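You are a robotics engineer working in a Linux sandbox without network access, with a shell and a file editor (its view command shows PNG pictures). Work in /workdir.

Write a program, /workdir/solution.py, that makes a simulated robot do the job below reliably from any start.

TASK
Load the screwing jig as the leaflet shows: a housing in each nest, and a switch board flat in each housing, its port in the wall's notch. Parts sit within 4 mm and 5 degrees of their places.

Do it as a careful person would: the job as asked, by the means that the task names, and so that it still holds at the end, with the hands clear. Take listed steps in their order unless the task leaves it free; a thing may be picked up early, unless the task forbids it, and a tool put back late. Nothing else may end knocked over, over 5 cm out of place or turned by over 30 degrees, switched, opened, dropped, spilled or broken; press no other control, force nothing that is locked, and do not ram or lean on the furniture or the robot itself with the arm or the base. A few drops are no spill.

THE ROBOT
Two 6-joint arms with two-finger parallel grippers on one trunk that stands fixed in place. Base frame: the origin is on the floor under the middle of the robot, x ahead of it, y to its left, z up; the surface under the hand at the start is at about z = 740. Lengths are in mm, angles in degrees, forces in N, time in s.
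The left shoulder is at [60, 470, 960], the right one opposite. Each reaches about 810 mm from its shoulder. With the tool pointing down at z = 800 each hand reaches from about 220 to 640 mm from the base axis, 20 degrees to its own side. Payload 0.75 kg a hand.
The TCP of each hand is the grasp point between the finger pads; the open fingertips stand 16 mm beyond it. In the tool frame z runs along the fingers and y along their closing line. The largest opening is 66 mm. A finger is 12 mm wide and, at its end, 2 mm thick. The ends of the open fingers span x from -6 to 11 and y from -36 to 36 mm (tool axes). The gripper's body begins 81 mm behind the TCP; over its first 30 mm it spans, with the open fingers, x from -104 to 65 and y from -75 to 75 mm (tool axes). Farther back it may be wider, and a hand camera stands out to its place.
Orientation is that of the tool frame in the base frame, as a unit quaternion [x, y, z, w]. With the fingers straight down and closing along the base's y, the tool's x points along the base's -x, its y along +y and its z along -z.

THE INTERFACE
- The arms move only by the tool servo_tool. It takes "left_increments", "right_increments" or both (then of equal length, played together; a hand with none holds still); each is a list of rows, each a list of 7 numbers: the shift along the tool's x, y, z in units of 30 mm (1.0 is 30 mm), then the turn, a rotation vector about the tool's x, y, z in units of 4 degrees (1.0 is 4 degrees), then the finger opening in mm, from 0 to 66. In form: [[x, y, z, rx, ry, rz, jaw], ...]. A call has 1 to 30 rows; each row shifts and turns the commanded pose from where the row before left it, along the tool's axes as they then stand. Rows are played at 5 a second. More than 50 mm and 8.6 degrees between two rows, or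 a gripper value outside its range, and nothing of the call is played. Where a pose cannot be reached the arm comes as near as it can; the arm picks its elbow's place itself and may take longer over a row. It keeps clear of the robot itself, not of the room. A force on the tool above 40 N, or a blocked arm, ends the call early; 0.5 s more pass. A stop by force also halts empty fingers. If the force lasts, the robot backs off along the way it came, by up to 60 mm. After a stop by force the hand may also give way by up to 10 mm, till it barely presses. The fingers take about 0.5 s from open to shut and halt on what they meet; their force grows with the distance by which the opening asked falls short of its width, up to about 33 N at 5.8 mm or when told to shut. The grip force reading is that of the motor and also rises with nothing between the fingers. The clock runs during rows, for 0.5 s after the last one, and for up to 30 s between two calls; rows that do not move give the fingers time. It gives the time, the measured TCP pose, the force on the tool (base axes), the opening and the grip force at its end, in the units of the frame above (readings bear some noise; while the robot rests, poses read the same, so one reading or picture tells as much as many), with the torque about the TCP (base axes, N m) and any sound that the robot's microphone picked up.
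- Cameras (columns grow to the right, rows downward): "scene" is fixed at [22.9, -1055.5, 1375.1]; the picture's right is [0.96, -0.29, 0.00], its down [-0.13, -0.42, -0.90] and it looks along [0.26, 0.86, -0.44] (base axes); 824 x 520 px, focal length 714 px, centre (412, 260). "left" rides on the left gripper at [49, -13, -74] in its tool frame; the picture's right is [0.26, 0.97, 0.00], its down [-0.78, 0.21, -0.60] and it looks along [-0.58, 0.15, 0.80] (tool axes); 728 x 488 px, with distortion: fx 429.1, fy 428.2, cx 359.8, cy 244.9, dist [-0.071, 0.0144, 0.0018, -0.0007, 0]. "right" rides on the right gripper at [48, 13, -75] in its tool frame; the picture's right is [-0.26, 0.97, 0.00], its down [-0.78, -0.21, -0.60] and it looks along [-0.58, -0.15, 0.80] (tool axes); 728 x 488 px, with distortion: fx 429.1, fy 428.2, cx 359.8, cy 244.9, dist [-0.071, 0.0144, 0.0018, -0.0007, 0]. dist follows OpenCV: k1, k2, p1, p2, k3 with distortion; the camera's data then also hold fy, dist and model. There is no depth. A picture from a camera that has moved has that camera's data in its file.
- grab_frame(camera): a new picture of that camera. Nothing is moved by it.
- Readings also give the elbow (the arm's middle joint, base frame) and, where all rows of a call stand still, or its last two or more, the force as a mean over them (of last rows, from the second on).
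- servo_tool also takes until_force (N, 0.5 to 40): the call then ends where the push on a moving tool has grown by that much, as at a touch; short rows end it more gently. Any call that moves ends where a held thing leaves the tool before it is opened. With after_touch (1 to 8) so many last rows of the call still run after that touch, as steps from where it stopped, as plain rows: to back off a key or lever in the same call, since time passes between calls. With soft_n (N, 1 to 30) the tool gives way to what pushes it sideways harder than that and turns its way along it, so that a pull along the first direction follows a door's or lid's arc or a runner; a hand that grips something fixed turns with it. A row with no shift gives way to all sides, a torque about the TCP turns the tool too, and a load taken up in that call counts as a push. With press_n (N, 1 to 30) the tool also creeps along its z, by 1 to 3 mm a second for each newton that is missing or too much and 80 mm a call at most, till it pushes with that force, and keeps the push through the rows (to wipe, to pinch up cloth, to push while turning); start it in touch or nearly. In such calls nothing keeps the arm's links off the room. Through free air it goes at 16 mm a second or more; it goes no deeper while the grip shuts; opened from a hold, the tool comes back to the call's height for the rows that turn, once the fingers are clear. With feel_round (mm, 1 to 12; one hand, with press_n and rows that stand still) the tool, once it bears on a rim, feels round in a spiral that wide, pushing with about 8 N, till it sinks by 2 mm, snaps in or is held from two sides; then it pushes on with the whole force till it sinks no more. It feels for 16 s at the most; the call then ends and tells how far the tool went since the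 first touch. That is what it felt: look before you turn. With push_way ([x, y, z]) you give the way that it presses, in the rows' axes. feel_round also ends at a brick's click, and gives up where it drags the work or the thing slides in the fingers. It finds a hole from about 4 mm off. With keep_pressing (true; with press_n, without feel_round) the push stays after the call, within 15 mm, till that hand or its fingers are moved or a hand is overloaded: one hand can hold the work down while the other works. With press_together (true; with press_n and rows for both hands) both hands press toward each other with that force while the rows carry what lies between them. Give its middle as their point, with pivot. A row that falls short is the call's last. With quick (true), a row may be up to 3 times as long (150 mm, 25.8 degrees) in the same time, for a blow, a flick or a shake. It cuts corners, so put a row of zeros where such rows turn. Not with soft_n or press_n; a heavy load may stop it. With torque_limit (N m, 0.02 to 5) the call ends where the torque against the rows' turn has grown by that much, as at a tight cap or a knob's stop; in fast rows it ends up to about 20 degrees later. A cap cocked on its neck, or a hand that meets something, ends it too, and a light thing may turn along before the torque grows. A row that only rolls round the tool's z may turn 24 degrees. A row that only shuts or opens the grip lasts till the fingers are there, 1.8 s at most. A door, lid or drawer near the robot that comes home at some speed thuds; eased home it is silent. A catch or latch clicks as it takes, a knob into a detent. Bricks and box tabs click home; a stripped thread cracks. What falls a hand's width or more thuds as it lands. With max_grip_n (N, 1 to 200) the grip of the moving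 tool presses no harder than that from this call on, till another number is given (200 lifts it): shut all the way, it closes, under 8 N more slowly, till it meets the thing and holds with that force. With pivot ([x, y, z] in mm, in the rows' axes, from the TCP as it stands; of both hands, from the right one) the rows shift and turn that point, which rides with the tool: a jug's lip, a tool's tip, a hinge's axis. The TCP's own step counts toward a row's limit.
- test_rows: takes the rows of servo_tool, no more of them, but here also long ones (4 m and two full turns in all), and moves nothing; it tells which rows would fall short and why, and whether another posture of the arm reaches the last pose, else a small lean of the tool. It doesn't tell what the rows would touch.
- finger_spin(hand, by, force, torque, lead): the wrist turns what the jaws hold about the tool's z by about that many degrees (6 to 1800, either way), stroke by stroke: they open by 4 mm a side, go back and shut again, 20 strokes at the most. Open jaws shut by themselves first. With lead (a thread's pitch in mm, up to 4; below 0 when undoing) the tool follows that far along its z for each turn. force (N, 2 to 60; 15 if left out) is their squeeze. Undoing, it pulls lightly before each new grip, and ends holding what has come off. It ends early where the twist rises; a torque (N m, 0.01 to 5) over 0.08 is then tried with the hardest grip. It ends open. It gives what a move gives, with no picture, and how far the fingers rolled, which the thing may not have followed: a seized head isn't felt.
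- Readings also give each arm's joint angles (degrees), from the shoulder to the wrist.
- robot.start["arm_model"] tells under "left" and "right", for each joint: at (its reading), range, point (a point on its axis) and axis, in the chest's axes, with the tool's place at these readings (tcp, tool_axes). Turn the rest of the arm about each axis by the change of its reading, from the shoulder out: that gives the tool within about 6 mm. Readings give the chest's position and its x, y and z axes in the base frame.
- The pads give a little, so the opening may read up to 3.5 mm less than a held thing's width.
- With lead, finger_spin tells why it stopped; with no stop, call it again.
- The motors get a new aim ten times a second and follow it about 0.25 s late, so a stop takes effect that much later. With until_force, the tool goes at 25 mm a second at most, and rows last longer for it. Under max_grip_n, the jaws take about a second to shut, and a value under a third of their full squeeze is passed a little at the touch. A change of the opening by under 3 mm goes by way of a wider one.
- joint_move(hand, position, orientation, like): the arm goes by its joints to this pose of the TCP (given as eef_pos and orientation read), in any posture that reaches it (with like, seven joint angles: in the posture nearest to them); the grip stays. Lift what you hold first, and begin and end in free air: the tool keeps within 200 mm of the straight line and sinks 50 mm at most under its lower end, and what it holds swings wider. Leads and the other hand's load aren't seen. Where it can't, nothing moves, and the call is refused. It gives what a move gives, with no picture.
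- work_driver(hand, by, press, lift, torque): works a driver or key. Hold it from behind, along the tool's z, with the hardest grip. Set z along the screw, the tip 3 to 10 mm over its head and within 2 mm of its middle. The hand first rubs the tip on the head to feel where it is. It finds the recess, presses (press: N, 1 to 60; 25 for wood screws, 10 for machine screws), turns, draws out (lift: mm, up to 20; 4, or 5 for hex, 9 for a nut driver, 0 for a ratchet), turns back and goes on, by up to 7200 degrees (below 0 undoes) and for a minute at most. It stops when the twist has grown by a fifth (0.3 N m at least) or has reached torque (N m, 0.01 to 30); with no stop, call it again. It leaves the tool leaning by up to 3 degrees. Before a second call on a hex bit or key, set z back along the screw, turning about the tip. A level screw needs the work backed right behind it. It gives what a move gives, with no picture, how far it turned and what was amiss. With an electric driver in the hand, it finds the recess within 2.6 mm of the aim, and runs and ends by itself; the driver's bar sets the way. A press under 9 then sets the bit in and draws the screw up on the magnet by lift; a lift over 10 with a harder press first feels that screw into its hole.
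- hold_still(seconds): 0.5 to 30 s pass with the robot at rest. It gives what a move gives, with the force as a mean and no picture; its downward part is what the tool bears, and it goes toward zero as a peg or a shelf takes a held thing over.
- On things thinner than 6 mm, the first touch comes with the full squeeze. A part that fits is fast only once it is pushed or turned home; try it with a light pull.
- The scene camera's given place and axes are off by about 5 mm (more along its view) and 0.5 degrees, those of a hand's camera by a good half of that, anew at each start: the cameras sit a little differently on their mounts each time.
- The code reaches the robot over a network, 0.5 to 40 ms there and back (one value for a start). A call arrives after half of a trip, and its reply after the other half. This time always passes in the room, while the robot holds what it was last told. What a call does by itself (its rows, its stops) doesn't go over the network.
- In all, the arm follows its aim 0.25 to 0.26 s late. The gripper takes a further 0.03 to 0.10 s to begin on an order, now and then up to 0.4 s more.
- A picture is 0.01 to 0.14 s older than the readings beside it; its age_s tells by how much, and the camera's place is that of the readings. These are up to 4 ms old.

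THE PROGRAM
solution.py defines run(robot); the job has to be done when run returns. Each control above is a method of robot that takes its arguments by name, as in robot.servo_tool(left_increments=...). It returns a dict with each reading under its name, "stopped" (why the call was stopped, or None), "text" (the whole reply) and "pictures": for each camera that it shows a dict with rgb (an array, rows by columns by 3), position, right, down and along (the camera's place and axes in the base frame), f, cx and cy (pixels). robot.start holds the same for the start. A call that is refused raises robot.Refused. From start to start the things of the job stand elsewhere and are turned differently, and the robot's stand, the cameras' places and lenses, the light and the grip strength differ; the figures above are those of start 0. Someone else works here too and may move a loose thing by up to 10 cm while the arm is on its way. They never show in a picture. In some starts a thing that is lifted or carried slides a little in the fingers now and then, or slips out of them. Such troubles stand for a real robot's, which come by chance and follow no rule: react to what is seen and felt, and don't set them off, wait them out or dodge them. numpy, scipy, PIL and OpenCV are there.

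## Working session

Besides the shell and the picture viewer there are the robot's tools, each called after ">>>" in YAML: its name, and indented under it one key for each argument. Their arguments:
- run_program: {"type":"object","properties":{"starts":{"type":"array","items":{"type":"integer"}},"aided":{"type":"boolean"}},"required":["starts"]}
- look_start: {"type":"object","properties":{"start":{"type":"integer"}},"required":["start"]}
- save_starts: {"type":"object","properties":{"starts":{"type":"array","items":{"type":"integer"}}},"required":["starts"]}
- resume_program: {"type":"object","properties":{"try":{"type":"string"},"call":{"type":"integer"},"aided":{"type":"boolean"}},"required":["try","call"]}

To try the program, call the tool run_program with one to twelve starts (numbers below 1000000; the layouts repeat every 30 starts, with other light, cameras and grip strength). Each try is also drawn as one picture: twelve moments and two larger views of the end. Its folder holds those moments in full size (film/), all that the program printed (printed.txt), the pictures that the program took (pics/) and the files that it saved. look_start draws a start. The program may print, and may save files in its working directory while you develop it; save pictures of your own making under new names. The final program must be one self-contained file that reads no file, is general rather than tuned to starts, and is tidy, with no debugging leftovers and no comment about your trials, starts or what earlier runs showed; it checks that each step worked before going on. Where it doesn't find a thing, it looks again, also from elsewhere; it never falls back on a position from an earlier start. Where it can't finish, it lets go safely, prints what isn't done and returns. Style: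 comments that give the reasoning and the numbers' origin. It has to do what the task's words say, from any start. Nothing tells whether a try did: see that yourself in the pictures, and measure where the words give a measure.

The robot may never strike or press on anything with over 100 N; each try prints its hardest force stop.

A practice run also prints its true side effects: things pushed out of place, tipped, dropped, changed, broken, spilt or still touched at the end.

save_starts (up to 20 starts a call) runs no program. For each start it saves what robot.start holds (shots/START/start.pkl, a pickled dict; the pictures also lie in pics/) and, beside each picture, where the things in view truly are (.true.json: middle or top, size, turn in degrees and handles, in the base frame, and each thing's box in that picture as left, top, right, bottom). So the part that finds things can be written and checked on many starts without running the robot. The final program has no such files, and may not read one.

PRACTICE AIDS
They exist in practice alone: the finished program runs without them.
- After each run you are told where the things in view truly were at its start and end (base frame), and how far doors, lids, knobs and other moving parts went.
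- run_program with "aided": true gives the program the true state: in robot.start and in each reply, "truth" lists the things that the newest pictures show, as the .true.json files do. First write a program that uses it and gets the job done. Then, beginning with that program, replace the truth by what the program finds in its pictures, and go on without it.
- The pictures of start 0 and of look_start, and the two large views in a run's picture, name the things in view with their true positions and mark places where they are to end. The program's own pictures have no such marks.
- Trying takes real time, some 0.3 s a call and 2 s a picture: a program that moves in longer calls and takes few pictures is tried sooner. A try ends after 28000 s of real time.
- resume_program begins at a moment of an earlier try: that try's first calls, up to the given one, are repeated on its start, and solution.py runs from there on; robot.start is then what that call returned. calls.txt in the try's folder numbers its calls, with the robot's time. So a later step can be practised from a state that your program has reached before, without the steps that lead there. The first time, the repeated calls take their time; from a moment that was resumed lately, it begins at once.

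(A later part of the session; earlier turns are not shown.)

View /tmp/m1.png

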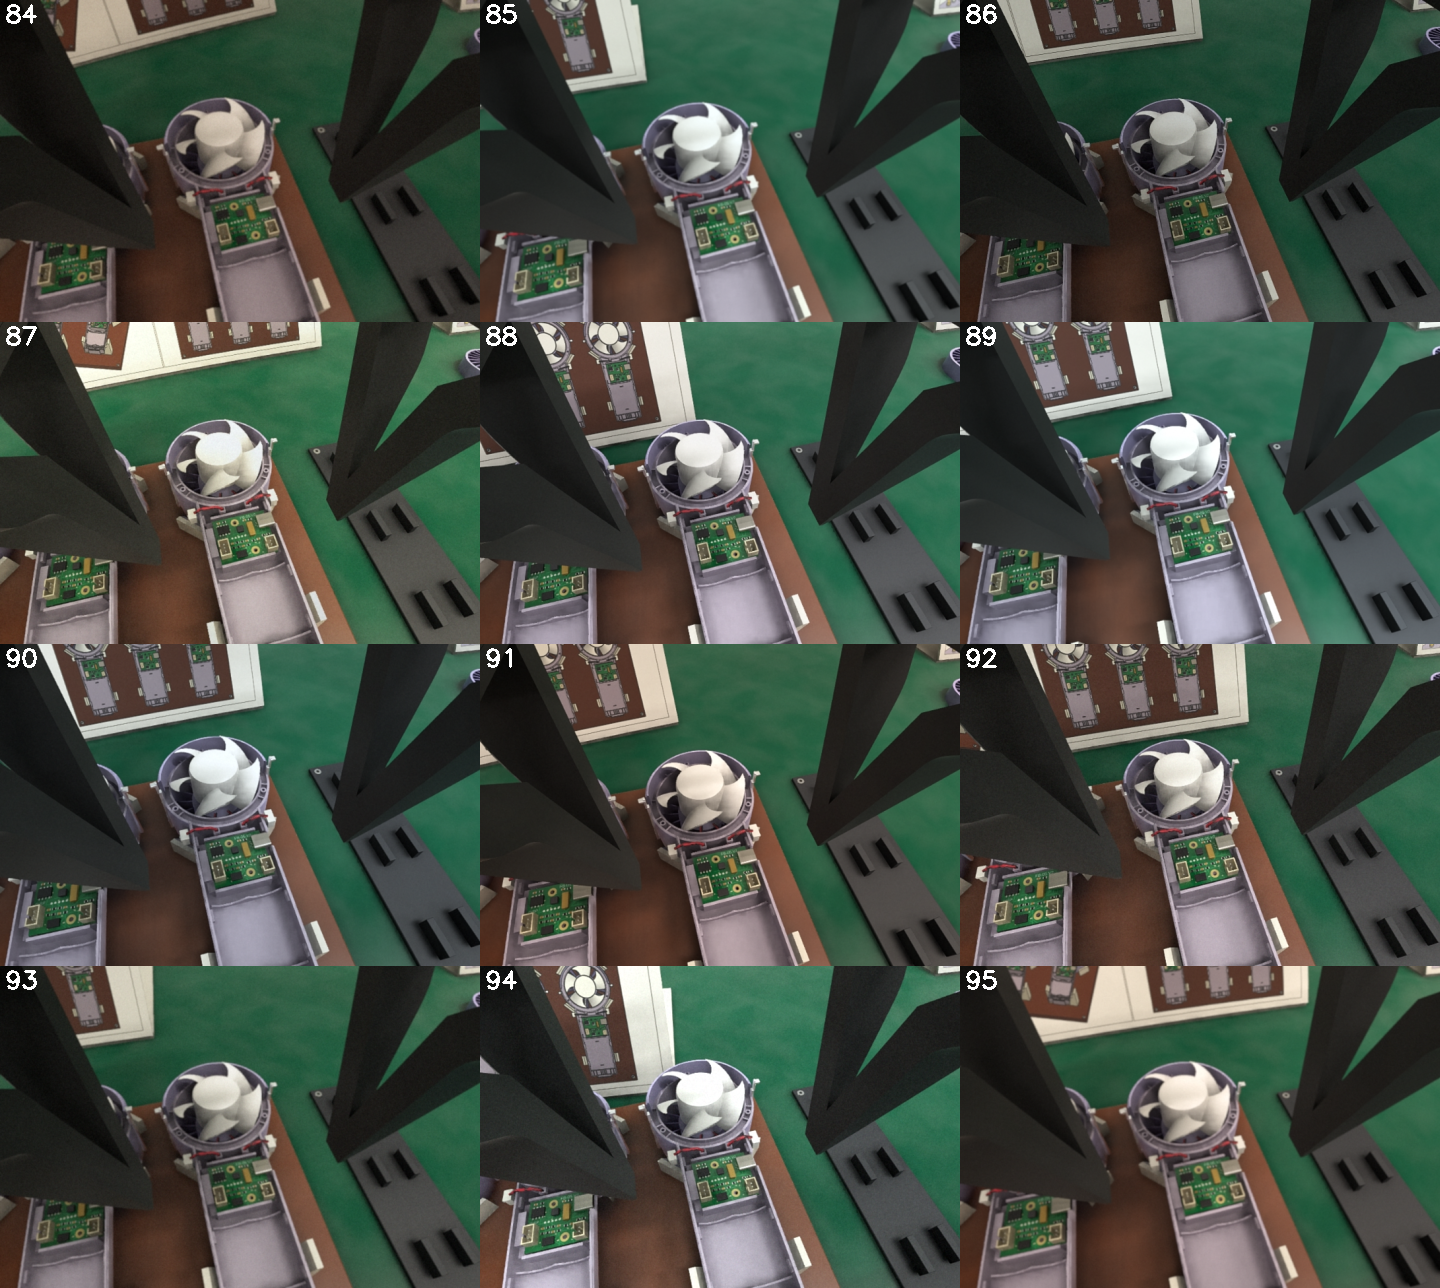

